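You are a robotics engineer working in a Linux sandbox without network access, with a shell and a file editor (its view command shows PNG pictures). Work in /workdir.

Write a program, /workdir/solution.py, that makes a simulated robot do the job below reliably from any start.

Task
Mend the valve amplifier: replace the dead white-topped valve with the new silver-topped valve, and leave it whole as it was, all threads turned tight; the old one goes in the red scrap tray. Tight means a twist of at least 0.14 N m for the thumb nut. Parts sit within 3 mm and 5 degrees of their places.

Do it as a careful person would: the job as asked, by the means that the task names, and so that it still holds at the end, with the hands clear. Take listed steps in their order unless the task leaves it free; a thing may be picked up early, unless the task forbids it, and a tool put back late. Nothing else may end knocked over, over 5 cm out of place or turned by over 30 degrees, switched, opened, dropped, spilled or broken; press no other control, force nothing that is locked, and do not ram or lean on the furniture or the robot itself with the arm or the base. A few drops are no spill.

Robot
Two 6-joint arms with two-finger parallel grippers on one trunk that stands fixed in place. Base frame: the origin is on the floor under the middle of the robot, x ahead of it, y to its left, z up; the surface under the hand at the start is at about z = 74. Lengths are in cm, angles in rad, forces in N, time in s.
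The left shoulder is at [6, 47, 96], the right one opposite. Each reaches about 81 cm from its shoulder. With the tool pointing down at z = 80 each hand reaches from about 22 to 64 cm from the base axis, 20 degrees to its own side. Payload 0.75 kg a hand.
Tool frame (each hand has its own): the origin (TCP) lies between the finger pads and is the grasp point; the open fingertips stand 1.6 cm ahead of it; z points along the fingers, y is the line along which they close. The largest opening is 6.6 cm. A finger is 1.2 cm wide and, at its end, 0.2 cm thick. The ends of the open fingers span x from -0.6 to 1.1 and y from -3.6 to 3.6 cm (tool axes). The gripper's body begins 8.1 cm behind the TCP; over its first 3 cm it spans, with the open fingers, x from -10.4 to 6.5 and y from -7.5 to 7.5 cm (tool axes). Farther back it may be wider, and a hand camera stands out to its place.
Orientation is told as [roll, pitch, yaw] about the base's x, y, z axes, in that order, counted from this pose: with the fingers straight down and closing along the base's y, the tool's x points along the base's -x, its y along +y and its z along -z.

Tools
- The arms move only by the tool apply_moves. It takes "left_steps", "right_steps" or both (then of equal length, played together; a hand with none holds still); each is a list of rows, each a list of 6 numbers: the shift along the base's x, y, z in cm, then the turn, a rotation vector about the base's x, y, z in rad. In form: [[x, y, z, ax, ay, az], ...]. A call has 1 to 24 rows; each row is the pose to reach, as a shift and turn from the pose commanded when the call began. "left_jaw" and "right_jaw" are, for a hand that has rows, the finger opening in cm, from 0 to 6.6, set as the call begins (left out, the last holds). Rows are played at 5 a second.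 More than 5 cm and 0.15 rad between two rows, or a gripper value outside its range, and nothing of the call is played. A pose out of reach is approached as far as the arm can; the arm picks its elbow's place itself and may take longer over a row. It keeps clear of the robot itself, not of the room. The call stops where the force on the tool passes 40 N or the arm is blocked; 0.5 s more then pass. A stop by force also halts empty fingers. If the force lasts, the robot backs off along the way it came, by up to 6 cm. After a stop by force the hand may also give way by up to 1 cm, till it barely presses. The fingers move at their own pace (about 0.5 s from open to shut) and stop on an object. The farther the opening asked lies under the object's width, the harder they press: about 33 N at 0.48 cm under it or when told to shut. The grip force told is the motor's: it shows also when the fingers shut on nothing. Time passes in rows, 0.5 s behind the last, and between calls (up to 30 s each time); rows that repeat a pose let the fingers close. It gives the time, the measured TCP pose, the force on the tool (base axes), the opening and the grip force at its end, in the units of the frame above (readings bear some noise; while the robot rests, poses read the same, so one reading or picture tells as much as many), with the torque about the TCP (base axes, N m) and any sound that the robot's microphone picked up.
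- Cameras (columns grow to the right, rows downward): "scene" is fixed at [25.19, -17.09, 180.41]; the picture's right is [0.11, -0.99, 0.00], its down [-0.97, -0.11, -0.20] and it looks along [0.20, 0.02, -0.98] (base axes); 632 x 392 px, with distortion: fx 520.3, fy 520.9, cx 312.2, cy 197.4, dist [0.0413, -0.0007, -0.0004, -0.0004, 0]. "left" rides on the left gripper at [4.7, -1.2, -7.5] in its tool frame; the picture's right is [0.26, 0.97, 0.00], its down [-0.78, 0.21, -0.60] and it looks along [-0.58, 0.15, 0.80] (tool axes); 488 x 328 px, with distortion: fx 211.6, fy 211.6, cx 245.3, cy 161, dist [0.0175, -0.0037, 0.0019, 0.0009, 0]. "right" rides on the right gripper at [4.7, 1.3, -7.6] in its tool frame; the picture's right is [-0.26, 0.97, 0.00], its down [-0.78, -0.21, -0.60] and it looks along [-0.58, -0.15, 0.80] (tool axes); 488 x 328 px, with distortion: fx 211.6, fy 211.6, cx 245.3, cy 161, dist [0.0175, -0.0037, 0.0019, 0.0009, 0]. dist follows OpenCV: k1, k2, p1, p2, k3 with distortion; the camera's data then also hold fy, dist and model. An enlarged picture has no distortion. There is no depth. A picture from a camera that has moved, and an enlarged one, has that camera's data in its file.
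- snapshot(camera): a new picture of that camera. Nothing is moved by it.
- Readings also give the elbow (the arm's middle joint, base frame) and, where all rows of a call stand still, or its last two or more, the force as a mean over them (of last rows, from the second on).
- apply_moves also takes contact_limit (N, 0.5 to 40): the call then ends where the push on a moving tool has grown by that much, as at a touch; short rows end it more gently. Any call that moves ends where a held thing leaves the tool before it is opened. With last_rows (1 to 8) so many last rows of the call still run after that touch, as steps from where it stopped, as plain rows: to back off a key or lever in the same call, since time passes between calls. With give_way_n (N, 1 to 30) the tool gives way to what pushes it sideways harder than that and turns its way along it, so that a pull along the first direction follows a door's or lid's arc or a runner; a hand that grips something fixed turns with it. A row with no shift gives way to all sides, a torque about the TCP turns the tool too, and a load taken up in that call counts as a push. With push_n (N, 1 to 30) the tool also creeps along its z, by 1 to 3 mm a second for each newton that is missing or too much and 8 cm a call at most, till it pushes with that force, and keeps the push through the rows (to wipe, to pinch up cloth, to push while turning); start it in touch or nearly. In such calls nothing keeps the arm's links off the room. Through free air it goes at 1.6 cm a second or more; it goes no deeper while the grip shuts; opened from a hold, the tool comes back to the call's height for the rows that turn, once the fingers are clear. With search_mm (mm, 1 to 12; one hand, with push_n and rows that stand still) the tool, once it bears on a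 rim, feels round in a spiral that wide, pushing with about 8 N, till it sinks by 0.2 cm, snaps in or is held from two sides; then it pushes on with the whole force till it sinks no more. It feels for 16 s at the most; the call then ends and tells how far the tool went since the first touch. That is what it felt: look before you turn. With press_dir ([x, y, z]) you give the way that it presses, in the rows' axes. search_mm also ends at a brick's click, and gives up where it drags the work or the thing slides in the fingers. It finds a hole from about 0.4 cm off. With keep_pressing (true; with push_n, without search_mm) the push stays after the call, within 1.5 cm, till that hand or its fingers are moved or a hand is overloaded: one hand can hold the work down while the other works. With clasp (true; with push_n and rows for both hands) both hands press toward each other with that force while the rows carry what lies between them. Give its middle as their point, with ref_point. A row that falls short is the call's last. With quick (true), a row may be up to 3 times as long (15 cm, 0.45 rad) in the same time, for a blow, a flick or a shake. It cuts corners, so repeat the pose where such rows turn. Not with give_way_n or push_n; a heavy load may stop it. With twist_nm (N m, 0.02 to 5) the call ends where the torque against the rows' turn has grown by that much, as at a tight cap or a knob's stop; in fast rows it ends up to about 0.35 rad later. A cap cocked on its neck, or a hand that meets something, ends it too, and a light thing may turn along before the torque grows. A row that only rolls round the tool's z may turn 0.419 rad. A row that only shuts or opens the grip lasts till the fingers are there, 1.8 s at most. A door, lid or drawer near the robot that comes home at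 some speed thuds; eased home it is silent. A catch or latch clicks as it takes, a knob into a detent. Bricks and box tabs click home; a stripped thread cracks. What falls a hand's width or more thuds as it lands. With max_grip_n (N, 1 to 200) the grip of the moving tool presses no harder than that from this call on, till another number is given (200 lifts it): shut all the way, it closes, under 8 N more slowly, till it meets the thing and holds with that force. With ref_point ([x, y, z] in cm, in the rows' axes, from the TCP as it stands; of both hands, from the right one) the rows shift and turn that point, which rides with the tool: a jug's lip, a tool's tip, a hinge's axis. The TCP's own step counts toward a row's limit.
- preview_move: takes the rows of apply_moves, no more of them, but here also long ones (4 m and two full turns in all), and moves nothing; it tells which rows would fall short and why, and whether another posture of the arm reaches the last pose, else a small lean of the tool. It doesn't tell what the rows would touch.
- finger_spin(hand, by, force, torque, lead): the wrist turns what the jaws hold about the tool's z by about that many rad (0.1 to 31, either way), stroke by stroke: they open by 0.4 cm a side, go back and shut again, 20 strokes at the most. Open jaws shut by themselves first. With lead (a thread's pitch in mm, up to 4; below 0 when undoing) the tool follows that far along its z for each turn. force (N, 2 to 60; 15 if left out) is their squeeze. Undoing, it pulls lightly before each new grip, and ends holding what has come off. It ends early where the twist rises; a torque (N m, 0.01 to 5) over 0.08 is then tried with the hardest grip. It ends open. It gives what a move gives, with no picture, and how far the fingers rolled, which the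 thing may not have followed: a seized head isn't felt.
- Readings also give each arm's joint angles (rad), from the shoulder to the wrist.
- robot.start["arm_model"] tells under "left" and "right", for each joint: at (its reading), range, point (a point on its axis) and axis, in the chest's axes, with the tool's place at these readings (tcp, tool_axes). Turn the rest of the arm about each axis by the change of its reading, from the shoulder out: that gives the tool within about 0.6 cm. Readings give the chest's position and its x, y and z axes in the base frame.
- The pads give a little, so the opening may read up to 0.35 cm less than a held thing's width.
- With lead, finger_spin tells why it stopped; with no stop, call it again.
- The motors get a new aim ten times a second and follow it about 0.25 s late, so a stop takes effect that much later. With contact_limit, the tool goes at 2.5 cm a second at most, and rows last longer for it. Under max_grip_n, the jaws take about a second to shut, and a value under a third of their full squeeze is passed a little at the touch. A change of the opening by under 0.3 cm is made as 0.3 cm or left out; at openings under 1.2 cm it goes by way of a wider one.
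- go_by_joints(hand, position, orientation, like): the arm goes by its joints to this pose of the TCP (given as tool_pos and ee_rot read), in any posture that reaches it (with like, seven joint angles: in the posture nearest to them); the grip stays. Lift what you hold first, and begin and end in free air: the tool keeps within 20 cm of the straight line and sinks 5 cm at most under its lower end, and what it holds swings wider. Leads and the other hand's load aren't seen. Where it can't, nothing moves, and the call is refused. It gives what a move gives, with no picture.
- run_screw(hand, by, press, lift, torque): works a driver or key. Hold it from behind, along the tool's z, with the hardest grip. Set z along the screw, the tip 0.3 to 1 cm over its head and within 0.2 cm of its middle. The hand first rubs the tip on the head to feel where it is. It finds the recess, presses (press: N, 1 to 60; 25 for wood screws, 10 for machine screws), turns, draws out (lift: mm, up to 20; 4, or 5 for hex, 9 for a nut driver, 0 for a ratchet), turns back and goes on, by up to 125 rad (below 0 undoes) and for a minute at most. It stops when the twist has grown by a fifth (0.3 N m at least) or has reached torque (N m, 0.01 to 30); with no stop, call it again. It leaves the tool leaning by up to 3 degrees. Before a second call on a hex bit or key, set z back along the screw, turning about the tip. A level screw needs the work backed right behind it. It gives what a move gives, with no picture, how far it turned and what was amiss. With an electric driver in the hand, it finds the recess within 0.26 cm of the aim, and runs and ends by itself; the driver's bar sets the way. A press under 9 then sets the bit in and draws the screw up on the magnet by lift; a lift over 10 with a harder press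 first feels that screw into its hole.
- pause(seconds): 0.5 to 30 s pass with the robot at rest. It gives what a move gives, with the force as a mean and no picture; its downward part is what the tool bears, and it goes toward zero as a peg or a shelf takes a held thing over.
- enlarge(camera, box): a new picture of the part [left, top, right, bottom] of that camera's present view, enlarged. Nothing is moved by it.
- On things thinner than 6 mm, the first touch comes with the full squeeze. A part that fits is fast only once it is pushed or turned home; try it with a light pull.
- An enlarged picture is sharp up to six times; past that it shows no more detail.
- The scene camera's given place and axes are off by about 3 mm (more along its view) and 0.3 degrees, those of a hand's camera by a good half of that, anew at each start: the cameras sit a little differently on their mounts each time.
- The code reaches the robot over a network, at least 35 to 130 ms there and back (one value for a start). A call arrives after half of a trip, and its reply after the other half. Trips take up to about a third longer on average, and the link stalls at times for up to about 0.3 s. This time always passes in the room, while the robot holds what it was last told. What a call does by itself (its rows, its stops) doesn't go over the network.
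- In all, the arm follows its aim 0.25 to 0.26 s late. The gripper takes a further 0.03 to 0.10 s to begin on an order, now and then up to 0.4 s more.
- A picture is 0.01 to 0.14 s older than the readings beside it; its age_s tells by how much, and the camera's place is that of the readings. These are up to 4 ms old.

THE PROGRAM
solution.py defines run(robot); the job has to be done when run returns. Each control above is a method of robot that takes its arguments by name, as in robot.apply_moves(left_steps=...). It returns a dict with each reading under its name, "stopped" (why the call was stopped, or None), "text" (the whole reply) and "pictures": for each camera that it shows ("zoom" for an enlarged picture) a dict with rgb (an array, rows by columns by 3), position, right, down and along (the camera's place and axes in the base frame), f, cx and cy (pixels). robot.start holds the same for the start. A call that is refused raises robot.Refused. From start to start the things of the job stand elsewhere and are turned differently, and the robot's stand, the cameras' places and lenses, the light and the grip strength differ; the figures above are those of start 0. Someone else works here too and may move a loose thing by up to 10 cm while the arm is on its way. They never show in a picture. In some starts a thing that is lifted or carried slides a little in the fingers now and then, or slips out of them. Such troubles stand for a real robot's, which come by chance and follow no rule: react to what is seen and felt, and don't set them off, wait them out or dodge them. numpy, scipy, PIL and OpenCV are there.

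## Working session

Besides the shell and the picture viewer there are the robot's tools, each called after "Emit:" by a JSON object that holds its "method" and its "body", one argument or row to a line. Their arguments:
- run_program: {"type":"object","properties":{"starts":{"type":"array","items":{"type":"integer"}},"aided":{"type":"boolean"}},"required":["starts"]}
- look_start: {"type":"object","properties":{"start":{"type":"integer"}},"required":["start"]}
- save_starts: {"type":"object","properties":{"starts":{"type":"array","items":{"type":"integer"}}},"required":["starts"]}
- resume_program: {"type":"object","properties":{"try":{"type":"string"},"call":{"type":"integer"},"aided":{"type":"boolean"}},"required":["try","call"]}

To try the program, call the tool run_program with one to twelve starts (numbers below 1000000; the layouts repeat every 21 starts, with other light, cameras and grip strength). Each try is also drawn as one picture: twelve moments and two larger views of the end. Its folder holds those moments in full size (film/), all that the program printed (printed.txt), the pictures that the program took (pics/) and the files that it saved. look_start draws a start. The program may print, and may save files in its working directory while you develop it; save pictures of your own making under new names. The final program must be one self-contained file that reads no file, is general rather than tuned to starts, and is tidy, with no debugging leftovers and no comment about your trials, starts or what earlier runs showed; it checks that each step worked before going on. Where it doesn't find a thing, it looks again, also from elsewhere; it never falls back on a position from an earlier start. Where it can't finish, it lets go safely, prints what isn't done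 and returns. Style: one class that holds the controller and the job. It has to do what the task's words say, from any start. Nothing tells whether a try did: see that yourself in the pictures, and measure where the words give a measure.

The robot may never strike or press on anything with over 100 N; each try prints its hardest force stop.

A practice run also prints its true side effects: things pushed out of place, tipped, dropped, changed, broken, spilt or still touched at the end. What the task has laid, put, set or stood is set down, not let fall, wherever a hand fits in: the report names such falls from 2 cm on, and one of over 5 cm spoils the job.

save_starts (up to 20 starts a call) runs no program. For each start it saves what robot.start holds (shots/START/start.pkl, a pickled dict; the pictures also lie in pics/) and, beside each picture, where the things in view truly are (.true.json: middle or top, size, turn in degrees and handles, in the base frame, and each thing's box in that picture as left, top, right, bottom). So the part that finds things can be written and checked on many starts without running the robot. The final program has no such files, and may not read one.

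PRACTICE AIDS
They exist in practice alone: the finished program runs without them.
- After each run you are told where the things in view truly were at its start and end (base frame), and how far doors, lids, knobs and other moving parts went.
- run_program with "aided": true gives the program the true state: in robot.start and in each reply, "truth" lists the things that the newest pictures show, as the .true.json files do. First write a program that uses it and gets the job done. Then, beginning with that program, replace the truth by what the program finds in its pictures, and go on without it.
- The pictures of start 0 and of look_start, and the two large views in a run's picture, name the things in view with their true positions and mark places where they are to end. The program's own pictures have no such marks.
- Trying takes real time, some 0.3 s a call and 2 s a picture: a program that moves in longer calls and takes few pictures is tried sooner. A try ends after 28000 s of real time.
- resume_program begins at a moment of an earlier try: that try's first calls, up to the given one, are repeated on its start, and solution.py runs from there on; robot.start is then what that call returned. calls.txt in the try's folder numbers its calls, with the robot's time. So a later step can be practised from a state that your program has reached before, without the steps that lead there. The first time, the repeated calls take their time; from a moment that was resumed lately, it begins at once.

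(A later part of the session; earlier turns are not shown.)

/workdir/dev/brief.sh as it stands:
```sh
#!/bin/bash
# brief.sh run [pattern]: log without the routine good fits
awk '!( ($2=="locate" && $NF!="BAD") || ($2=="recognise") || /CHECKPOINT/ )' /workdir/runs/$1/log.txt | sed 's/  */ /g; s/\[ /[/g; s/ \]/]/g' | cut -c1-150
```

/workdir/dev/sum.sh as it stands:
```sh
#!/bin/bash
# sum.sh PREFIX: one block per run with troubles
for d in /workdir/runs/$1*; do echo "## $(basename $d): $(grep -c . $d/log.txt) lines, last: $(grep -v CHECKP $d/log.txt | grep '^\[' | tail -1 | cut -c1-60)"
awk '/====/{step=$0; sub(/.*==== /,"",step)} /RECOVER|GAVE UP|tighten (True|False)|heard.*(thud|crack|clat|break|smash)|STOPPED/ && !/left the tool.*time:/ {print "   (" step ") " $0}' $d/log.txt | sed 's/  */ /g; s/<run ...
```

Emit:
{"method": "run_program", "body": {
  "starts": [105,106,107,108,109,110,111,112,113,114,115,116]
}}

```text
start 105: the program ran to its end; ended at 1108 s after 770 calls; force stops 0; side effects: none; picture: runs/043_start105/film.png
truly, at the start (base frame, cm): valve cage middle [45.7, -15.0, 82.6], turned -90.0 degrees; silver-topped valve middle [45.7, -12.6, 81.1], turned -90.0 degrees; silver-topped valve middle [46.0, -29.9, 75.5], turned 88.0 degrees; thumb nut middle [45.7, -7.2, 88.2], turned -90.0 degrees; thumb nut middle [45.7, -22.8, 88.2], turned -90.0 degrees; dead white-topped valve middle [45.7, -17.4, 81.1], turned -90.0 degrees; amp scrap top [46.0, 8.2, 74.4], turned -90.0 degrees; red scrap tray middle [46.0, 8.2, 75.4], turned -90.0 degrees; amplifier chassis middle [47.9, -15.0, 81.3], turned -90.0 degrees
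truly, at the end (base frame, cm): valve cage middle [45.4, -15.2, 82.6], turned -89.0 degrees; silver-topped valve middle [45.5, -12.7, 81.1], turned -89.0 degrees; silver-topped valve middle [45.5, -17.5, 81.1], turned -136.0 degrees; thumb nut middle [45.4, -7.3, 88.2], turned 0.0 degrees; thumb nut middle [45.6, -22.9, 88.2], turned -43.0 degrees; dead white-topped valve middle [46.1, 7.9, 75.9], turned -178.0 degrees; amp scrap top [46.0, 8.2, 74.4], turned -90.0 degrees; pickup cover middle [51.5, 41.5, 74.9], turned -90.0 degrees; cream coil middle [47.5, 54.0, 74.6], turned -86.0 degrees; black coil middle [54.0, 54.0, 74.6], turned -93.0 degrees; amplifier chassis middle [47.7, -15.1, 81.3], turned -89.0 degrees

start 106: the program ran to its end; ended at 989 s after 701 calls; force stops 0; side effects: none; picture: runs/043_start106/film.png
truly, at the start (base frame, cm): valve cage middle [45.7, -10.0, 82.6], turned -90.0 degrees; silver-topped valve middle [45.7, -7.6, 81.1], turned -90.0 degrees; silver-topped valve middle [33.6, -22.6, 75.5], turned -119.0 degrees; thumb nut middle [45.7, -2.2, 88.2], turned -90.0 degrees; thumb nut middle [45.7, -17.8, 88.2], turned -90.0 degrees; dead white-topped valve middle [45.7, -12.4, 81.1], turned -90.0 degrees; amp scrap top [46.0, 13.2, 74.4], turned -90.0 degrees; red scrap tray middle [46.0, 13.2, 75.4], turned -90.0 degrees; amplifier chassis middle [47.9, -10.0, 81.3], turned -90.0 degrees
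truly, at the end (base frame, cm): valve cage middle [45.7, -10.1, 82.6], turned -90.0 degrees; silver-topped valve middle [45.7, -7.6, 81.1], turned -90.0 degrees; silver-topped valve middle [45.7, -12.4, 81.1], turned 0.0 degrees; thumb nut middle [45.7, -2.2, 88.2], turned -17.0 degrees; thumb nut middle [45.7, -17.8, 88.2], turned -5.0 degrees; dead white-topped valve middle [45.7, 14.6, 75.9], turned -177.0 degrees; amp scrap top [46.0, 13.2, 74.4], turned -90.0 degrees; pickup cover middle [51.5, 46.5, 74.9], turned -90.0 degrees; cream coil middle [47.5, 59.0, 74.6], turned -86.0 degrees; black coil middle [54.0, 59.0, 74.6], turned -93.0 degrees; red scrap tray middle [46.0, 13.2, 75.4], turned -90.0 degrees
Trouble: the cage does not go home.

start 107: the program ran to its end; ended at 1183 s after 831 calls; force stops 0; side effects: none; picture: runs/043_start107/film.png
truly, at the start (base frame, cm): valve cage middle [45.7, -5.0, 82.6], turned -90.0 degrees; silver-topped valve middle [45.7, -2.6, 81.1], turned -90.0 degrees; silver-topped valve middle [35.0, -31.5, 75.5], turned 102.0 degrees; thumb nut middle [45.7, 2.8, 88.2], turned -90.0 degrees; thumb nut middle [45.7, -12.8, 88.2], turned -90.0 degrees; dead white-topped valve middle [45.7, -7.4, 81.1], turned -90.0 degrees; amp scrap top [46.0, 18.2, 74.4], turned -90.0 degrees; amplifier chassis middle [47.9, -5.0, 81.3], turned -90.0 degrees; red scrap tray middle [46.0, 18.2, 75.4], turned -90.0 degrees
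truly, at the end (base frame, cm): valve cage middle [45.7, -5.0, 82.6], turned -90.0 degrees; thumb nut middle [45.7, 2.8, 88.2], turned 122.0 degrees; thumb nut middle [45.7, -12.8, 88.2], turned 0.0 degrees; dead white-topped valve middle [45.7, 18.9, 75.9], turned -178.0 degrees; amp scrap top [46.0, 18.2, 74.4], turned -90.0 degrees; pickup cover middle [51.5, 51.5, 74.9], turned -90.0 degrees; red scrap tray middle [46.0, 18.2, 75.4], turned -90.0 degrees; cream coil middle [47.5, 64.0, 74.6], turned -86.0 degrees
Trouble: there is no good grip for the right valve.

start 108: the program ran to its end; ended at 990 s after 709 calls; force stops 0; side effects: none; picture: runs/043_start108/film.png
truly, at the start (base frame, cm): valve cage middle [45.7, -5.0, 82.6], turned -90.0 degrees; silver-topped valve middle [45.7, -2.6, 81.1], turned -90.0 degrees; silver-topped valve middle [37.1, -30.9, 75.5], turned -127.0 degrees; thumb nut middle [45.7, 2.8, 88.2], turned -90.0 degrees; thumb nut middle [45.7, -12.8, 88.2], turned -90.0 degrees; dead white-topped valve middle [45.7, -7.4, 81.1], turned -90.0 degrees; amp scrap top [46.0, 18.2, 74.4], turned -90.0 degrees; amplifier chassis middle [47.9, -5.0, 81.3], turned -90.0 degrees; red scrap tray middle [46.0, 18.2, 75.4], turned -90.0 degrees
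truly, at the end (base frame, cm): valve cage middle [45.7, -5.0, 82.6], turned -90.0 degrees; thumb nut middle [45.7, 2.8, 88.2], turned 35.0 degrees; thumb nut middle [45.7, -12.8, 88.2], turned -1.0 degrees; dead white-topped valve middle [44.5, 18.1, 75.9], turned -179.0 degrees; amp scrap top [46.3, 18.2, 74.4], turned -90.0 degrees; pickup cover middle [51.5, 51.5, 74.9], turned -90.0 degrees; red scrap tray middle [46.3, 18.2, 75.4], turned -90.0 degrees; cream coil middle [47.5, 64.0, 74.6], turned -86.0 degrees
Trouble: the right arm was stopped (stopped in row 1 (right hand): the held thing left the tool; the commanded pose is now the measured one).
Trouble: the right arm was stopped (stopped in row 5 (right hand): the held thing left the tool; the commanded pose is now the measured one).

start 109: the program ran to its end; ended at 1062 s after 762 calls; force stops 0; side effects: none; picture: runs/043_start109/film.png
truly, at the start (base frame, cm): valve cage middle [45.7, -5.0, 82.6], turned -90.0 degrees; silver-topped valve middle [45.7, -2.6, 81.1], turned -90.0 degrees; silver-topped valve middle [54.2, -25.2, 75.5], turned 33.0 degrees; thumb nut middle [45.7, 2.8, 88.2], turned -90.0 degrees; thumb nut middle [45.7, -12.8, 88.2], turned -90.0 degrees; dead white-topped valve middle [45.7, -7.4, 81.1], turned -90.0 degrees; amp scrap top [46.0, 18.2, 74.4], turned -90.0 degrees; red scrap tray middle [46.0, 18.2, 75.4], turned -90.0 degrees; amplifier chassis middle [47.9, -5.0, 81.3], turned -90.0 degrees
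truly, at the end (base frame, cm): valve cage middle [45.7, -5.0, 82.6], turned -90.0 degrees; silver-topped valve middle [45.7, -7.4, 81.1], turned -92.0 degrees; thumb nut middle [45.7, 2.8, 88.2], turned 31.0 degrees; thumb nut middle [45.7, -12.8, 88.2], turned -46.0 degrees; dead white-topped valve middle [45.7, 18.4, 75.9], turned 0.0 degrees; amp scrap top [46.0, 18.2, 74.4], turned -90.0 degrees; pickup cover middle [51.5, 51.5, 74.9], turned -90.0 degrees; red scrap tray middle [46.0, 18.2, 75.4], turned -90.0 degrees; cream coil middle [47.5, 64.0, 74.6], turned -86.0 degrees
Trouble: the left hand does not get to its place.
Trouble: the left hand does not get to its place.

start 110: the program ran to its end; ended at 1121 s after 804 calls; force stops 0; side effects: amp scrap was pushed out of place; picture: runs/043_start110/film.png
truly, at the start (base frame, cm): valve cage middle [45.7, -5.0, 82.6], turned -90.0 degrees; silver-topped valve middle [58.5, -30.5, 75.5], turned 99.0 degrees; thumb nut middle [45.7, 2.8, 88.2], turned -90.0 degrees; thumb nut middle [45.7, -12.8, 88.2], turned -90.0 degrees; dead white-topped valve middle [45.7, -7.4, 81.1], turned -90.0 degrees; amp scrap top [46.0, 18.2, 74.4], turned -90.0 degrees; amplifier chassis middle [48.0, -5.0, 81.3], turned -90.0 degrees; red scrap tray middle [46.0, 18.2, 75.4], turned -90.0 degrees
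truly, at the end (base frame, cm): valve cage middle [45.6, -4.9, 82.6], turned -90.0 degrees; thumb nut middle [45.7, 2.8, 88.2], turned 25.0 degrees; thumb nut middle [45.7, -12.8, 88.2], turned -2.0 degrees; dead white-topped valve middle [44.0, 21.9, 75.9], turned -84.0 degrees; amp scrap top [42.2, 19.1, 74.4], turned -178.0 degrees; red scrap tray middle [42.2, 19.1, 75.4], turned -178.0 degrees; pickup cover middle [51.5, 51.5, 74.9], turned -90.0 degrees; cream coil middle [47.5, 64.0, 74.6], turned -86.0 degrees
Trouble: the new valve is not where it was.
Trouble: the right valve is not where it was.

start 111: the program ran to its end; ended at 1244 s after 926 calls; force stops 1, the hardest at 40 N; side effects: none; picture: runs/043_start111/film.png
truly, at the start (base frame, cm): valve cage middle [45.7, -5.0, 82.6], turned -90.0 degrees; silver-topped valve middle [61.4, -30.6, 75.5], turned 145.0 degrees; thumb nut middle [45.7, 2.8, 88.2], turned -90.0 degrees; thumb nut middle [45.7, -12.8, 88.2], turned -90.0 degrees; amp scrap top [46.0, 18.2, 74.4], turned -90.0 degrees; red scrap tray middle [46.0, 18.2, 75.4], turned -90.0 degrees; amplifier chassis middle [48.0, -5.0, 81.3], turned -90.0 degrees
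truly, at the end (base frame, cm): valve cage middle [45.6, -5.1, 82.6], turned -90.0 degrees; thumb nut middle [45.7, 2.8, 88.2], turned 73.0 degrees; thumb nut middle [45.6, -12.8, 88.2], turned 4.0 degrees; dead white-topped valve middle [45.5, 19.1, 75.9], turned -177.0 degrees; amp scrap top [46.0, 18.2, 74.4], turned -90.0 degrees; pickup cover middle [51.5, 51.5, 74.9], turned -90.0 degrees; red scrap tray middle [46.0, 18.2, 75.4], turned -90.0 degrees; cream coil middle [47.5, 64.0, 74.6], turned -86.0 degrees
Trouble: the right arm was stopped (stopped in row 5 (right hand): the held thing left the tool; the commanded pose is now the measured one).
Trouble: the left arm was stopped (stopped in row 18 (left hand): the force on the tool passed its limit at 40 N (the readings are from after the stop); the commanded pose is now the measured one).

start 112: the program ran to its end; ended at 964 s after 699 calls; force stops 0; side effects: none; picture: runs/043_start112/film.png
truly, at the start (base frame, cm): valve cage middle [45.7, -10.0, 82.6], turned -90.0 degrees; silver-topped valve middle [45.7, -7.6, 81.1], turned -90.0 degrees; silver-topped valve middle [54.4, -34.1, 75.5], turned -67.0 degrees; thumb nut middle [45.7, -2.2, 88.2], turned -90.0 degrees; thumb nut middle [45.7, -17.8, 88.2], turned -90.0 degrees; dead white-topped valve middle [45.7, -12.4, 81.1], turned -90.0 degrees; amp scrap top [46.0, 13.2, 74.4], turned -90.0 degrees; red scrap tray middle [46.0, 13.2, 75.4], turned -90.0 degrees; amplifier chassis middle [47.9, -10.0, 81.3], turned -90.0 degrees
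truly, at the end (base frame, cm): valve cage middle [45.7, -10.1, 82.6], turned -90.0 degrees; silver-topped valve middle [45.6, -7.6, 81.1], turned -90.0 degrees; silver-topped valve middle [45.6, -12.4, 81.1], turned -1.0 degrees; thumb nut middle [45.6, -2.2, 88.2], turned 30.0 degrees; thumb nut middle [45.7, -17.8, 88.2], turned 0.0 degrees; dead white-topped valve middle [45.6, 13.7, 75.9], turned -179.0 degrees; amp scrap top [46.0, 13.2, 74.4], turned -90.0 degrees; pickup cover middle [51.5, 46.5, 74.9], turned -90.0 degrees; cream coil middle [47.5, 59.0, 74.6], turned -86.0 degrees; red scrap tray middle [46.0, 13.2, 75.4], turned -90.0 degrees

start 113: the program ran to its end; ended at 1174 s after 874 calls; force stops 0; side effects: none; picture: runs/043_start113/film.png
truly, at the start (base frame, cm): valve cage middle [45.7, -10.0, 82.6], turned -90.0 degrees; silver-topped valve middle [45.7, -7.6, 81.1], turned -90.0 degrees; silver-topped valve middle [57.9, -35.2, 75.5], turned 28.0 degrees; thumb nut middle [45.7, -2.2, 88.2], turned -90.0 degrees; thumb nut middle [45.7, -17.8, 88.2], turned -90.0 degrees; dead white-topped valve middle [45.7, -12.4, 81.1], turned -90.0 degrees; amp scrap top [46.0, 13.2, 74.4], turned -90.0 degrees; amplifier chassis middle [47.9, -10.0, 81.3], turned -90.0 degrees; red scrap tray middle [46.0, 13.2, 75.4], turned -90.0 degrees; amplifier leaflet middle [72.0, -8.1, 87.3], turned -92.0 degrees
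truly, at the end (base frame, cm): valve cage middle [45.6, -9.9, 82.6], turned -90.0 degrees; thumb nut middle [45.6, -2.2, 88.2], turned 65.0 degrees; thumb nut middle [45.7, -17.8, 88.2], turned -6.0 degrees; dead white-topped valve middle [45.8, 13.1, 75.9], turned -178.0 degrees; amp scrap top [46.0, 13.2, 74.4], turned -90.0 degrees; pickup cover middle [51.5, 46.5, 74.9], turned -90.0 degrees; cream coil middle [47.5, 59.0, 74.6], turned -86.0 degrees; red scrap tray middle [46.0, 13.2, 75.4], turned -90.0 degrees
Trouble: there is no good grip for the right valve.

start 114: the program ran to its end; ended at 1282 s after 948 calls; force stops 1, the hardest at 40 N; side effects: none; picture: runs/043_start114/film.png
truly, at the start (base frame, cm): valve cage middle [45.7, -10.0, 82.6], turned -90.0 degrees; silver-topped valve middle [45.7, -7.6, 81.1], turned -90.0 degrees; silver-topped valve middle [51.1, -30.2, 75.5], turned -52.0 degrees; thumb nut middle [45.7, -2.2, 88.2], turned -90.0 degrees; thumb nut middle [45.7, -17.8, 88.2], turned -90.0 degrees; dead white-topped valve middle [45.7, -12.4, 81.1], turned -90.0 degrees; amp scrap top [46.0, 13.2, 74.4], turned -90.0 degrees; amplifier chassis middle [48.0, -10.0, 81.3], turned -90.0 degrees; red scrap tray middle [46.0, 13.2, 75.4], turned -90.0 degrees
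truly, at the end (base frame, cm): valve cage middle [45.8, -10.0, 82.6], turned -90.0 degrees; silver-topped valve middle [45.7, -12.4, 81.1], turned -2.0 degrees; thumb nut middle [45.6, -2.2, 88.2], turned 37.0 degrees; thumb nut middle [45.7, -17.8, 88.2], turned -1.0 degrees; dead white-topped valve middle [45.6, 13.1, 75.9], turned -177.0 degrees; amp scrap top [46.0, 13.2, 74.4], turned -90.0 degrees; pickup cover middle [51.5, 46.5, 74.9], turned -90.0 degrees; cream coil middle [47.5, 59.0, 74.6], turned -86.0 degrees; red scrap tray middle [46.0, 13.2, 75.4], turned -90.0 degrees; black coil middle [54.0, 59.0, 74.6], turned -93.0 degrees
Trouble: the right arm was stopped (stopped in row 2 (right hand): the force on the tool passed its limit at 40 N (the readings are from after the stop); the commanded pose is now the measured one).

start 115: the program ran to its end; ended at 1027 s after 724 calls; force stops 0; side effects: none; picture: runs/043_start115/film.png
truly, at the start (base frame, cm): valve cage middle [45.7, -5.0, 82.6], turned -90.0 degrees; silver-topped valve middle [45.7, -2.6, 81.1], turned -90.0 degrees; silver-topped valve middle [53.1, -35.3, 75.5], turned 24.0 degrees; thumb nut middle [45.7, 2.8, 88.2], turned -90.0 degrees; thumb nut middle [45.7, -12.8, 88.2], turned -90.0 degrees; dead white-topped valve middle [45.7, -7.4, 81.1], turned -90.0 degrees; amp scrap top [46.0, 18.2, 74.4], turned -90.0 degrees; red scrap tray middle [46.0, 18.2, 75.4], turned -90.0 degrees; amplifier chassis middle [48.0, -5.0, 81.3], turned -90.0 degrees
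truly, at the end (base frame, cm): valve cage middle [45.8, -5.0, 82.6], turned -90.0 degrees; silver-topped valve middle [45.7, -2.6, 81.1], turned -90.0 degrees; silver-topped valve middle [45.7, -7.4, 81.1], turned 44.0 degrees; thumb nut middle [45.7, 2.8, 88.2], turned 24.0 degrees; thumb nut middle [45.7, -12.8, 88.2], turned 1.0 degrees; dead white-topped valve middle [45.7, 18.9, 75.9], turned -1.0 degrees; amp scrap top [46.0, 18.2, 74.4], turned -90.0 degrees; pickup cover middle [51.5, 51.5, 74.9], turned -90.0 degrees; red scrap tray middle [46.0, 18.2, 75.4], turned -90.0 degrees; cream coil middle [47.5, 64.0, 74.6], turned -86.0 degrees

start 116: the program ran to its end; ended at 663 s after 475 calls; force stops 0; side effects: none; picture: runs/043_start116/film.png
truly, at the start (base frame, cm): valve cage middle [45.7, -15.0, 82.6], turned -90.0 degrees; silver-topped valve middle [45.7, -12.6, 81.1], turned -90.0 degrees; silver-topped valve middle [57.2, -36.1, 75.5], turned 98.0 degrees; thumb nut middle [45.7, -7.2, 88.2], turned -90.0 degrees; thumb nut middle [45.7, -22.8, 88.2], turned -90.0 degrees; dead white-topped valve middle [45.7, -17.4, 81.1], turned -90.0 degrees; amp scrap top [46.0, 8.2, 74.4], turned -90.0 degrees; amplifier chassis middle [48.0, -15.0, 81.3], turned -90.0 degrees; red scrap tray middle [46.0, 8.2, 75.4], turned -90.0 degrees; amplifier leaflet middle [79.4, -26.3, 87.3], turned -98.0 degrees
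truly, at the end (base frame, cm): valve retainer middle [24.7, -50.5, 74.2], turned -90.0 degrees; valve cage middle [28.4, -13.4, 78.9], turned -90.0 degrees; silver-topped valve middle [45.7, -12.6, 81.1], turned -90.0 degrees; silver-topped valve middle [45.7, -17.4, 81.1], turned -1.0 degrees; push-on cap middle [28.3, -38.3, 74.8], turned 46.0 degrees; push-on cap middle [28.6, 2.8, 74.8], turned 90.0 degrees; thumb nut middle [33.1, -31.1, 74.7], turned 169.0 degrees; thumb nut middle [33.1, -36.3, 74.7], turned -134.0 degrees; dead white-topped valve middle [45.7, 8.8, 75.9], turned -178.0 degrees; amp scrap top [46.0, 8.2, 74.4], turned -90.0 degrees; pickup cover middle [51.5, 41.5, 74.9], turned -90.0 degrees; cream coil middle [47.5, 54.0, 74.6], turned -86.0 degrees; black coil middle [54.0, 54.0, 74.6], turned -93.0 degrees; amplifier chassis middle [47.9, -15.0, 81.3], turned -90.0 degrees
Trouble: the retainer is not where it was.
Trouble: the retainer is not where it was.
Trouble: the right arm was stopped (out of reach).
Trouble: the right arm was stopped (out of reach).
Trouble: the right arm was stopped (out of reach).
Trouble: the right hand does not get to its place.
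Trouble: the right arm was stopped (out of reach).
```

```bash
cd /workdir; dev/sum.sh 043 200 14
```

```text
## 043_start105: 416 lines, last: [1108s c770] END
 (15 tighten the right nut) [955s c676] tighten True [0.05 0.04 0.08 0.04 0.03 0.02 0.03 0.02 0.07 0.02 0.05 0.01 0.06 0.15 0.25 0.33] 2.08 32.6
 (16 tighten the left nut) [1084s c756] tighten False [0.04 0.02 0.04 0.03 0.03 0.02 0.03 0.02 0.08 0.07 0.03 0. 0.03 0.04 0.04 0.01 0.02 0.01 0.07 0.03 0.07 0.17 0.17] 2.09 32.4
 (16 tighten the left nut) [1095s c765] tighten True [0.24 0.22 0.25 0.2 0.31] 2.07 33.2
## 043_start106: 378 lines, last: [989s c701] END
 (14 put the cage back) [709s c508] RECOVER the cage does not go home
 (15 tighten the right nut) [855s c612] tighten True [ 0. -0.01 0.03 0. 0.06 0.06 0.02 -0.02 0.03 0.04 -0.01 -0.02 0.1 0.2 0.19 0.23 0.24 0.26] 2.07 33.7
 (16 tighten the left nut) [982s c697] tighten True [0.06 0.02 0.01 0.12 0.07 0.03 0.08 0.04 0.03 0.08 0.09 0.07 0.06 0.1 0.15 0.15 0.1 0.2 0.2 0.27] 2.13 33.0
## 043_start107: 448 lines, last: [1183s c831] END
 (9 put the dead valve in the tray) [573s c380] RECOVER there is no good grip for the right valve
 (15 tighten the right nut) [977s c689] tighten True [ 0.06 0. 0.07 0.01 0.08 0.02 0.03 0.07 0.05 0.05 0.02 -0.02 0.03 0.18 0.22 0.24 0.27] 2.07 33.1
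 (16 tighten the left nut) [1120s c776] tighten False [ 0.07 0.03 0.07 0.05 0.01 0.04 0.01 0.06 0.06 0.04 0.05 0. 0.03 0.05 0.03 0.01 0.03 0.06 0.01 0.04 0.05 0.07 -0.01] 2.08 33.3
 (16 tighten the left nut) [1146s c801] tighten False [ 0.04 0.04 0.06 0.05 0.03 0.03 0.07 0.02 0.02 0.04 0.06 0.06 0.03 0.04 0.02 0.04 0.05 0.03 0.02 0.02 -0.01 0.04 0.07] 2.08 33.2
 (16 tighten the left nut) [1176s c827] tighten True [0.05 0.08 0.02 0.05 0.07 0.09 0.06 0.05 0.12 0.19 0.19 0.21 0.14 0.21 0.23] 2.07 33.3
## 043_start108: 389 lines, last: [990s c709] END
 (1 stand the new valve up) [57s c44] RECOVER the right ( 1 (right hand): the held thing left the tool
 (11 put the retainer back) [584s c401] RECOVER the right ( 5 (right hand): the held thing left the tool
 (15 tighten the right nut) [862s c629] tighten True [0.02 0.03 0.04 0.06 0.05 0.04 0.02 0.03 0.03 0.04 0.04 0.05 0.06 0.21 0.23 0.25 0.26] 2.07 32.2
 (16 tighten the left nut) [984s c705] tighten True [0.07 0.03 0.07 0.11 0.06 0.12 0.08 0.11 0.09 0.1 0.13 0.07 0.1 0.09 0.04 0.14 0.17 0.18 0.14 0.13 0.22 0.28] 2.07 31.9
## 043_start109: 403 lines, last: [1062s c762] END
 (15 tighten the right nut) [874s c627] tighten True [0.04 0.01 0.02 0.04 0.01 0. 0.02 0.02 0.04 0.03 0.05 0.06 0.09 0.21 0.26 0.26] 2.06 32.6
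 (16 tighten the left nut) [963s c702] RECOVER the left hand does not get to its place
 (16 tighten the left nut) [1021s c735] RECOVER the left hand does not get to its place
 (16 tighten the left nut) [1055s c758] tighten True [0.01 0.06 0.06 0.18 0.23 0.26] 2.11 32.1
## 043_start110: 454 lines, last: [1121s c804] END
 (1 stand the new valve up) [60s c47] RECOVER the new valve is not where it was
 (9 put the dead valve in the tray) [514s c327] RECOVER the right valve is not where it was
 (15 tighten the right nut) [962s c694] tighten True [ 0.02 0.02 -0.01 0. 0.02 0.01 0.01 -0.01 0. 0.01 0.01 0.03 0.08 0.12 0.14 0.26 0.28] 2.06 32.9
 (16 tighten the left nut) [1114s c800] tighten True [0.07 0.06 0.07 0.07 0.11 0.09 0.1 0.12 0.11 0.11 0.04 0.08 0.06 0.07 0.09 0.16 0.13 0.21 0.27] 2.09 33.1
## 043_start111: 440 lines, last: [1244s c926] END
 (4 lift the cage off) [352s c188] RECOVER the right ( 5 (right hand): the held thing left the tool
 (15 tighten the right nut) [1070s c811] tighten True [ 0.01 0.01 0.03 0.04 0.02 0.07 0.02 0.04 0.04 0.04 0.02 0.06 -0.01 0.06 0.16 0.14 0.16 0.21 0.23 0.25] 2.07 33.1
 (16 tighten the left nut) STOPPED:  18 (left hand): the force on the tool passed its limit at 40 N (the readings are from after the stop)
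 (16 tighten the left nut) [1134s c849] RECOVER the left ( 18 (left hand): the force on the tool passed its limit at 40 N (the readings are from after the stop)
 (16 tighten the left nut) [1216s c904] tighten False [ 0.06 0.04 0.02 0.01 0.04 0. 0.02 0.02 0.04 0.02 0.06 0.04 -0.01 0.06 0.03 0.03 0.02 0.07 0.01 0. 0. 0.02 0.05] 2.07 33.0
 (16 tighten the left nut) [1236s c922] tighten True [0.01 0.03 0.05 0.02 0.06 0. 0.05 0.01 0.04 0.08 0.12 0.19 0.19 0.2 0.24 0.27] 2.05 33.2
## 043_start112: 377 lines, last: [964s c699] END
 (15 tighten the right nut) [831s c613] tighten True [ 0. 0.01 -0.04 0.04 -0.01 0.05 -0.01 0.04 0.04 0.04 0. 0.04 0.05 0.18 0.19 0.26 0.32] 2.08 32.8
 (16 tighten the left nut) [957s c695] tighten True [0.04 0.04 0.01 0.08 0.04 0.08 0.02 0.02 0.03 0.02 0.08 0.18 0.25 0.2 0.27 0.17] 2.08 32.5
## 043_start113: 479 lines, last: [1174s c874] END
 (9 put the dead valve in the tray) [606s c427] RECOVER there is no good grip for the right valve
 (15 tighten the right nut) [1002s c752] tighten True [0.06 0.03 0.07 0. 0.06 0.08 0.07 0.05 0.07 0.04 0.03 0.04 0. 0. 0.02 0.02 0.12 0.17 0.14 0.18 0.26 0.29] 2.06 33.1
 (16 tighten the left nut) [1150s c854] tighten False [0.02 0.05 0.04 0.07 0. 0.02 0.07 0.01 0.06 0.05 0.08 0.03 0.02 0.06 0.04 0.06 0. 0.06 0.02 0.02 0.02 0.04 0.01] 2.09 32.9
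 (16 tighten the left nut) [1167s c870] tighten True [0.02 0.02 0.03 0.01 0.01 0.02 0.07 0.06 0.05 0.06 0.09 0.18 0.21 0.26] 2.1 33.3
## 043_start114: 473 lines, last: [1282s c948] END
 (15 tighten the right nut) [1089s c816] tighten True [0.05 0.08 0.07 0.05 0. 0.02 0.02 0.07 0.07 0.04 0.05 0.01 0.06 0.12 0.18 0.21 0.31] 2.08 33.2
 (16 tighten the left nut) STOPPED:  2 (right hand): the force on the tool passed its limit at 40 N (the readings are from after the stop)
 (16 tighten the left nut) [1172s c887] RECOVER the right ( 2 (right hand): the force on the tool passed its limit at 40 N (the readings are from after the stop)
 (16 tighten the left nut) [1274s c944] tighten True [ 0.04 0.05 0.04 0.04 0.05 0.04 0.04 -0.02 0.05 0.07 0.15 0.2 0.19 0.24 0.23 0.28] 2.07 33.4
## 043_start115: 384 lines, last: [1027s c724] END
 (15 tighten the right nut) [892s c641] tighten True [0.07 0. 0.03 0.02 0.03 0.07 0.01 0.01 0.06 0.04 0.01 0.09 0.04 0.07 0.29 0.31] 2.08 33.6
 (16 tighten the left nut) [1020s c720] tighten True [ 0.07 0.03 0.04 0.04 0.02 0.08 0.06 -0.02 0.03 0.02 0.1 0.15 0.22 0.2 0.29] 2.07 33.2
## 043_start116: 304 lines, last: [662s c475] END
 (11 put the retainer back) [588s c399] RECOVER the retainer is not where it was
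 (11 put the retainer back) [596s c406] RECOVER the retainer is not where it was
 (11 put the retainer back) STOPPED: None ['time: 612.3', "right hand out of reach, approached as far as the arm can: row 1 (row 1: the arm would meet the robot's body; short by 0.8 cm and 0.0 rad)", 
 (11 put the retainer back) STOPPED: None ['time: 613.1', "right hand out of reach, approached as far as the arm can: row 1 (row 1: the arm would meet the robot's body; short by 0.6 cm and 0.0 rad)", 
 (11 put the retainer back) STOPPED: None ['time: 613.9', "right hand out of reach, approached as far as the arm can: row 1 (row 1: the arm would meet the robot's body; short by 0.6 cm and 0.0 rad)", 
 (11 put the retainer back) STOPPED: None ['time: 614.7', "right hand out of reach, approached as far as the arm can: row 1 (row 1: the arm would meet the robot's body; short by 0.5 cm and 0.0 rad)", 
 (11 put the retainer back) [615s c422] RECOVER the right (out of reach)
 (11 put the retainer back) STOPPED: None ['time: 620.6', "right hand out of reach, approached as far as the arm can: row 1 (row 1: the arm would meet the robot's body; short by 0.6 cm and 0.0 rad)", 
 (11 put the retainer back) STOPPED: None ['time: 621.4', "right hand out of reach, approached as far as the arm can: row 1 (row 1: the arm would meet the robot's body; short by 0.6 cm and 0.017 rad)"
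 (11 put the retainer back) STOPPED: None ['time: 622.2', "right hand out of reach, approached as far as the arm can: row 1 (row 1: the arm would meet the robot's body; short by 0.7 cm and 0.017 rad)"
 (11 put the retainer back) STOPPED: None ['time: 623.0', "right hand out of reach, approached as far as the arm can: row 1 (row 1: the arm would meet the robot's body; short by 0.5 cm and 0.0 rad)", 
 (11 put the retainer back) [623s c432] RECOVER the right (out of reach)
 (11 put the retainer back) STOPPED: None ['time: 629.0', "right hand out of reach, approached as far as the arm can: row 1 (row 1: the arm would meet the robot's body; short by 0.6 cm and 0.0 rad)", 
 (11 put the retainer back) STOPPED: None ['time: 629.8', "right hand out of reach, approached as far as the arm can: row 1 (row 1: the arm would meet the robot's body; short by 0.6 cm and 0.0 rad)", 
```

```bash
cd /workdir; dev/brief.sh 043_start110 | sed -n '/==== 9/,/==== 10/p'; echo; dev/brief.sh 043_start110 | sed -n '/==== 1 /,/==== 2/p' | head -20; echo; dev/brief.sh 043_start107 | sed -n '/==== 9/,/==== 10/p'
```

```text
[455s c279] ==== 9 put the dead valve in the tray
[455s c279] plan right valve 0.18 0.2s right [0.8 0.89 0.92 -0.04 1.33 -0.73] -> [-11.32 7.91 19.42] [0.75 0.55 2.01 2.2 1.17 -1.07]
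 v63 spot right valve 0.61 n83 [-0.03 -2.39 4.29] by [-0.03 0.01 0.09] [-0.3 0.1 0.] 
 trim [0.06 0.05 0.63] -> [0.07 0.07 0.66] [-0. 0.1 0.1] 3 calls
 settled [0.03 -0.15 0.01] [2.3 2.6 3.5]
[468s c291] grasp right valve 2.7 [-1.9 -0.2 -0.1]
 heard: pop call 292
 v64 locate r 0.53 n7 far 0.4 [0.02 -0.04 -0.12] [-0.3 0.1 -0.1] BAD
 v64 inspect right valve 0.79 n67 [0.03 0.01 -0.3] [0.2 0. 0.] 
 v66 spot right valve 0.62 n92 [-11.63 7.57 18.83] by [-0.15 -0.06 -0.43] [-2.6 0.1 -0.5] 
 trim [-0.04 -0.09 0.51] -> [-0.04 0.18 0.24] [0.7 0.5 -0.2] 7 calls
 settled [-0.03 0.16 0.25] [2.2 -2.8 3.6]
[494s c310] grasp right valve 2.84 [-1.2 3. 0.1]
[501s c313] plan right valve 0.42 0.0s left -> [0.48 26.47 1.87] [0.52 0.67 1.63 0.25 0.74 -1.25]
 v67 inspect right valve 0.56 n89 [0.09 0.01 0.02] [-0.1 0.6 -0.3] 
 v68 tint 0.48 of 100
[503s c316] plan right valve 0.40 0.0s left -> [0.56 25.89 1.87] [0.53 0.68 1.62 0.26 0.75 -1.25]
 v69 inspect right valve 0.64 n91 [0.1 0. -0.] [-0. 0.6 -0.2] 
[511s c323] release right valve off [-0. -0. -0.12] force [-8.5 4.7 7.9]
 v71 spot right valve 0.16 n106 [-0.44 26.41 1.87] by [-0.73 0.39 -0.] [0.1 -0. 3.5] BAD
[514s c327] RECOVER <run_path>.Trouble: the right valve is not where it was
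 v73 tint 0.44 of 121
[517s c331] plan right valve inf 0.1s
[517s c331] plan right valve inf 0.2s
 v74 locate l 0.55 n3 far 3.7 [0.89 -0.02 0.21] [-0.5 -1.6 1.7] BAD
 v75 locate l 0.65 n12 far 0.7 [-0.15 -0.05 -0.01] [0. 0.4 0.1] BAD
 v77 tint 0.07 of 121
 v80 tint 0.43 of 121
[538s c343] plan right valve 3.66 0.1s left [0.64 0.49 1.96 -0.03 0.67 1.97] -> [0.53 20.19 1.87] [0.63 0.74 1.45 -0.03 0.94 -0.95]
 v81 locate l 0.00 n0 far 0.0 [0. 0. 0.] [0. 0. 0.] BAD
 v82 spot right valve 0.63 n107 [-7.25 32.57 1.69] by [0.27 -0.01 0.22] [-0.1 0. -0.8] 
 trim [0.06 0.04 0.59] -> [0.13 -0.12 0.44] [-0.1 -0.3 -0.2] 3 calls
 settled [-0.04 0.01 0.21] [-1.6 1.9 4.5]
[551s c354] grasp right valve 2.99 [2.3 -2.6 -0.9]
 v83 inspect right valve 0.63 n90 [0.02 -0.17 -0.41] [0.2 -0.1 -0.2] 
 v85 tint 0.04 of 24
 v86 locate l 0.16 n149 far 1.5 [-0.29 0.12 0.06] [0.1 0.5 0.5] BAD
 v86 inspect right valve 0.54 n91 [0.05 -0.15 -0.32] [0.2 -1.3 -0.2] 
 v88 tint 0.45 of 98
[566s c365] plan right valve 0.44 0.0s left -> [1.6 27.03 1.87] [0.59 0.65 1.64 -0.02 0.86 0.59]
 v89 locate l 0.00 n0 far 0.0 [0. 0. 0.] [0. 0. 0.] BAD
 v89 inspect right valve 0.59 n91 [0.05 -0.14 -0.3] [0.2 -1.3 -0.1] 
[576s c372] release right valve off [-0. 0.01 -0.02] force [-1.3 1.1 5.4]
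 v90 locate l 0.00 n0 far 0.0 [0. 0. 0.] [0. 0. 0.] BAD
 v91 spot right valve 0.59 n107 [1.4 26.99 1.87] by [-0.1 -0.12 -0.] [-0. 0.1 0.3] 
[578s c376] ==== 10 plug the new valve in

[23s c19] ==== 1 stand the new valve up
[23s c19] plan new valve inf 0.0s
[23s c19] plan new valve 1.03 0.6s right [0.31 0.93 1.1 -0.02 1.12 -1.4] -> [-12. -27. 1.47] [0.46 0.41 2.15 -0.02 0.59 0.5]
 v13 spot new valve 0.45 n106 [13.65 -28.49 1.55] by [0.19 -0.23 0.08] [-0. -0. -0.4] 
 trim [-0.38 -0.12 -0.01] -> [0.12 0.08 0.46] [0.5 -0.3 -0.2] 6 calls
 settled [-0.01 0.1 0.1] [-12.9 -3.6 2.9]
[45s c34] grasp new valve 2.7 [-1.6 -0.8 -0.7]
 v14 locate r 0.54 n14 far 1.0 [-0.33 0.07 -0.05] [-0. -0. 0.2] BAD
 v14 inspect new valve 0.51 n89 [-0.05 -0.02 -0.19] [0. 0.9 0.3] 
[58s c43] release new valve off [0. -0.01 0.02] force [-3. -0.7 13.3]
 v16 spot new valve 0.27 n105 [-12.49 -27.9 1.39] by [-0.25 -0.77 -0.09] [0. 0.2 -4.4] BAD
[60s c47] RECOVER <run_path>.Trouble: the new valve is not where it was
 v18 tint 0.48 of 121
[63s c51] plan new valve 0.26 0.1s right [0.32 0.74 1.66 0.15 1.36 0.25] -> [-0.14 -21.99 2.26] [0.1 0.74 1.69 1. 1.22 -2.35]
 v20 spot new valve 0.54 n104 [-12.65 -28.54 1.37] by [-0.32 -0.01 -0.1] [-0. 0.1 -0.2] 
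 trim [-0.18 0. 0.47] -> [0.21 0.11 0.36] [0.4 -0.7 -0.2] 7 calls
 settled [-0.04 0.03 0.12] [-6.7 -2.3 2.6]
[79s c66] grasp new valve 2.67 [2.2 -0.1 0.1]
 v22 inspect new valve 0.68 n171 [-0.08 -0.02 -0.02] [-0.1 0.1 0.1] 
 v24 inspect new valve 0.67 n169 [-0.08 -0.02 -0.01] [-0.1 -0.6 0.1] 

[430s c249] ==== 9 put the dead valve in the tray
[430s c249] plan right valve 0.10 0.1s right [0.77 0.86 0.97 0.04 1.29 -0.69] -> [-12.05 8.15 19.5] [0.74 0.53 2.05 2.32 1.16 -0.28]
 v56 spot right valve 0.56 n84 [-0.03 -2.37 4.27] by [-0.03 0.03 0.07] [-0.4 0. -0.] 
 trim [-0.04 0.05 0.44] -> [0.07 0.03 0.47] [0.1 0. -0.1] 4 calls
 settled [-0.04 -0.08 0.12] [-5.7 -6. 1.4]
[443s c261] grasp right valve 2.71 [-5.7 -4.3 0.8]
 heard: pop call 262
 v57 inspect right valve 0.80 n69 [0.11 -0.01 -0.3] [0. -0.4 -0.] 
 v59 spot right valve 0.66 n91 [-12.26 7.96 19.05] by [-0.05 0.23 -0.07] [-1. 0. -0.3] 
 trim [0.15 0.11 0.54] -> [0.1 -0.04 0.83] [-0.1 -0.4 0.] 4 calls
 settled [-0.1 0. -0.18] [-2. 3.8 1.2]
[471s c279] grasp right valve 2.69 [-3.5 3.7 0.4]
[478s c282] plan right valve 0.85 0.0s left -> [0.45 26.49 1.87] [0.49 0.7 1.58 0.29 0.83 -1.28]
 v60 inspect right valve 0.67 n83 [0.05 0.01 -0.13] [-0.1 -0. -0.4] 
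 v61 tint 0.56 of 115
[480s c285] plan right valve inf 0.0s
[480s c285] plan right valve 1.92 0.0s left -> [-11.71 27.71 1.47] [0.68 0.45 2.12 0.08 0.41 -0.17]
 v62 inspect right valve 0.66 n79 [0.04 0.03 -0.12] [-0.1 -0.1 -0.4] 
[491s c293] release right valve off [0. 0. 0.2] force [3.7 -2.2 -0.5]
 v64 spot right valve 0.60 n108 [-11.93 27.77 1.42] by [-0.07 -0.05 -0.05] [0.1 0.1 0.3] 
 v66 tint 0.50 of 121
[494s c299] plan right valve inf 0.0s
[494s c299] plan right valve 4.36 0.8s left [0.7 0.54 1.87 0.01 0.78 -0.08] -> [-11.71 27.71 1.47] [0.7 0.55 1.86 0.01 0.79 -0.09]
 v68 spot right valve 0.56 n106 [-12.02 27.81 1.51] by [-0.08 0.09 0.04] [0.1 0.1 0.3] 
 trim [-0.04 -0.03 0.56] -> [0.13 -0.08 0.34] [-0.5 -0.2 0.3] 6 calls
 settled [0.27 -0.2 0.3] [1.2 -1.5 3.3]
[511s c313] grasp right valve 2.65 [-2.2 2.4 0.4]
 v69 inspect right valve 0.65 n86 [0. -0.01 -0.05] [0. 0.5 0.3] 
[520s c322] release right valve off [-0. -0. 0.07] force [-1.2 0.7 9.3]
 v71 spot right valve 0.58 n105 [-11.92 27.82 1.49] by [-0.05 -0.04 0.02] [0.1 0.1 0.3] 
 v73 tint 0.47 of 121
[522s c328] plan right valve inf 0.0s
[522s c328] plan right valve 4.36 0.3s left [0.7 0.54 1.87 0.02 0.78 -0.08] -> [-11.71 27.71 1.47] [0.7 0.54 1.86 0.02 0.78 -0.09]
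 v75 spot right valve 0.57 n105 [-11.91 27.79 1.52] by [0.01 -0.03 0.05] [0.1 0.1 0.1] 
 trim [-0.02 -0.01 0.55] -> [0.15 -0.12 0.51] [-0.2 -0.4 -0.] 1 calls
 settled [0.05 -0.03 0.02] [1.2 -0.5 3.5]
[534s c337] grasp right valve 2.65 [-2.8 1.9 0.8]
 v76 inspect right valve 0.64 n86 [-0.04 -0. -0.04] [0. 0.2 0.3] 
[543s c346] release right valve off [-0. -0. 0.01] force [-2.8 0.9 9.7]
 v78 spot right valve 0.57 n105 [-11.96 27.82 1.47] by [-0.06 -0.06 0.] [0.1 0.1 0.3] 
 v80 tint 0.45 of 121
[546s c352] plan right valve inf 0.0s
[546s c352] plan right valve 4.36 0.3s left [0.7 0.54 1.88 0.02 0.78 -0.09] -> [-11.71 27.71 1.47] [0.7 0.54 1.87 0.02 0.78 -0.09]
 v82 spot right valve 0.55 n105 [-12.03 27.79 1.55] by [-0.12 -0.04 0.08] [0.1 0.1 0.8] 
 trim [0.06 0.05 0.56] -> [0.16 -0.12 0.42] [-0.4 -0.4 0.1] 5 calls
 settled [0.01 0. 0.14] [0.5 -1.9 3.]
[562s c365] grasp right valve 2.65 [-2.2 2.9 0.9]
 v83 inspect right valve 0.63 n87 [0.01 -0. -0.08] [0. 0.3 0.3] 
[571s c374] release right valve off [0. 0. 0.09] force [-1.8 0.6 9.2]
 v85 spot right valve 0.58 n105 [-11.93 27.82 1.49] by [-0.07 -0.06 0.01] [0.1 0.1 0.2] 
 v87 tint 0.49 of 121
[573s c380] plan right valve inf 0.0s
[573s c380] RECOVER <run_path>.Trouble: there is no good grip for the right valve
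[579s c382] plan right valve 3.35 0.0s left [0.7 0.54 1.86 0.02 0.78 -0.09] -> [0.4 26.29 1.87] [0.61 0.77 1.4 0.02 1.02 -0.96]
 v89 spot right valve 0.57 n105 [-11.95 27.8 1.52] by [-0.29 0.2 0.05] [0.1 0.1 0.2] 
 trim [-0. -0.05 0.51] -> [0.13 -0.06 0.35] [-0.3 -0.2 0.1] 6 calls
 settled [0.18 -0.13 0.22] [1.6 -0.4 3.6]
[592s c396] grasp right valve 2.64 [0.3 0.5 -0.2]
 v90 inspect right valve 0.69 n86 [-0.08 0. -0.07] [-0. 0.5 0.4] 
 v91 tint 0.12 of 41
 v92 inspect right valve 0.64 n86 [-0.07 -0.01 -0.09] [0. 0.6 0.4] 
 v93 tint 0.12 of 45
 v94 locate l 0.07 n1 far 0.2 [-0.03 0.03 -0.02] [0.1 0.1 -0.] BAD
 v94 inspect right valve 0.62 n86 [-0.08 0. -0.08] [-0. 0.8 0.5] 
 v95 tint 0.08 of 30
 v96 inspect right valve 0.62 n86 [-0.08 -0. -0.08] [0. 0.7 0.2] 
 v97 tint 0.25 of 86
[618s c411] plan right valve 0.24 0.0s left -> [0.12 28.69 1.87] [0.57 0.72 1.49 0.04 0.97 -1.02]
 v98 inspect right valve 0.66 n86 [-0.07 -0.03 -0.1] [0. 0.4 -0.1] 
[627s c418] release right valve off [0.01 0. 0.59] force [-4. 3.2 15.2]
 v100 spot right valve 0.31 n100 [0.12 28.89 1.97] by [-0.1 0.53 0.1] [-0. -0. -1.] 
[629s c422] ==== 10 plug the new valve in
```

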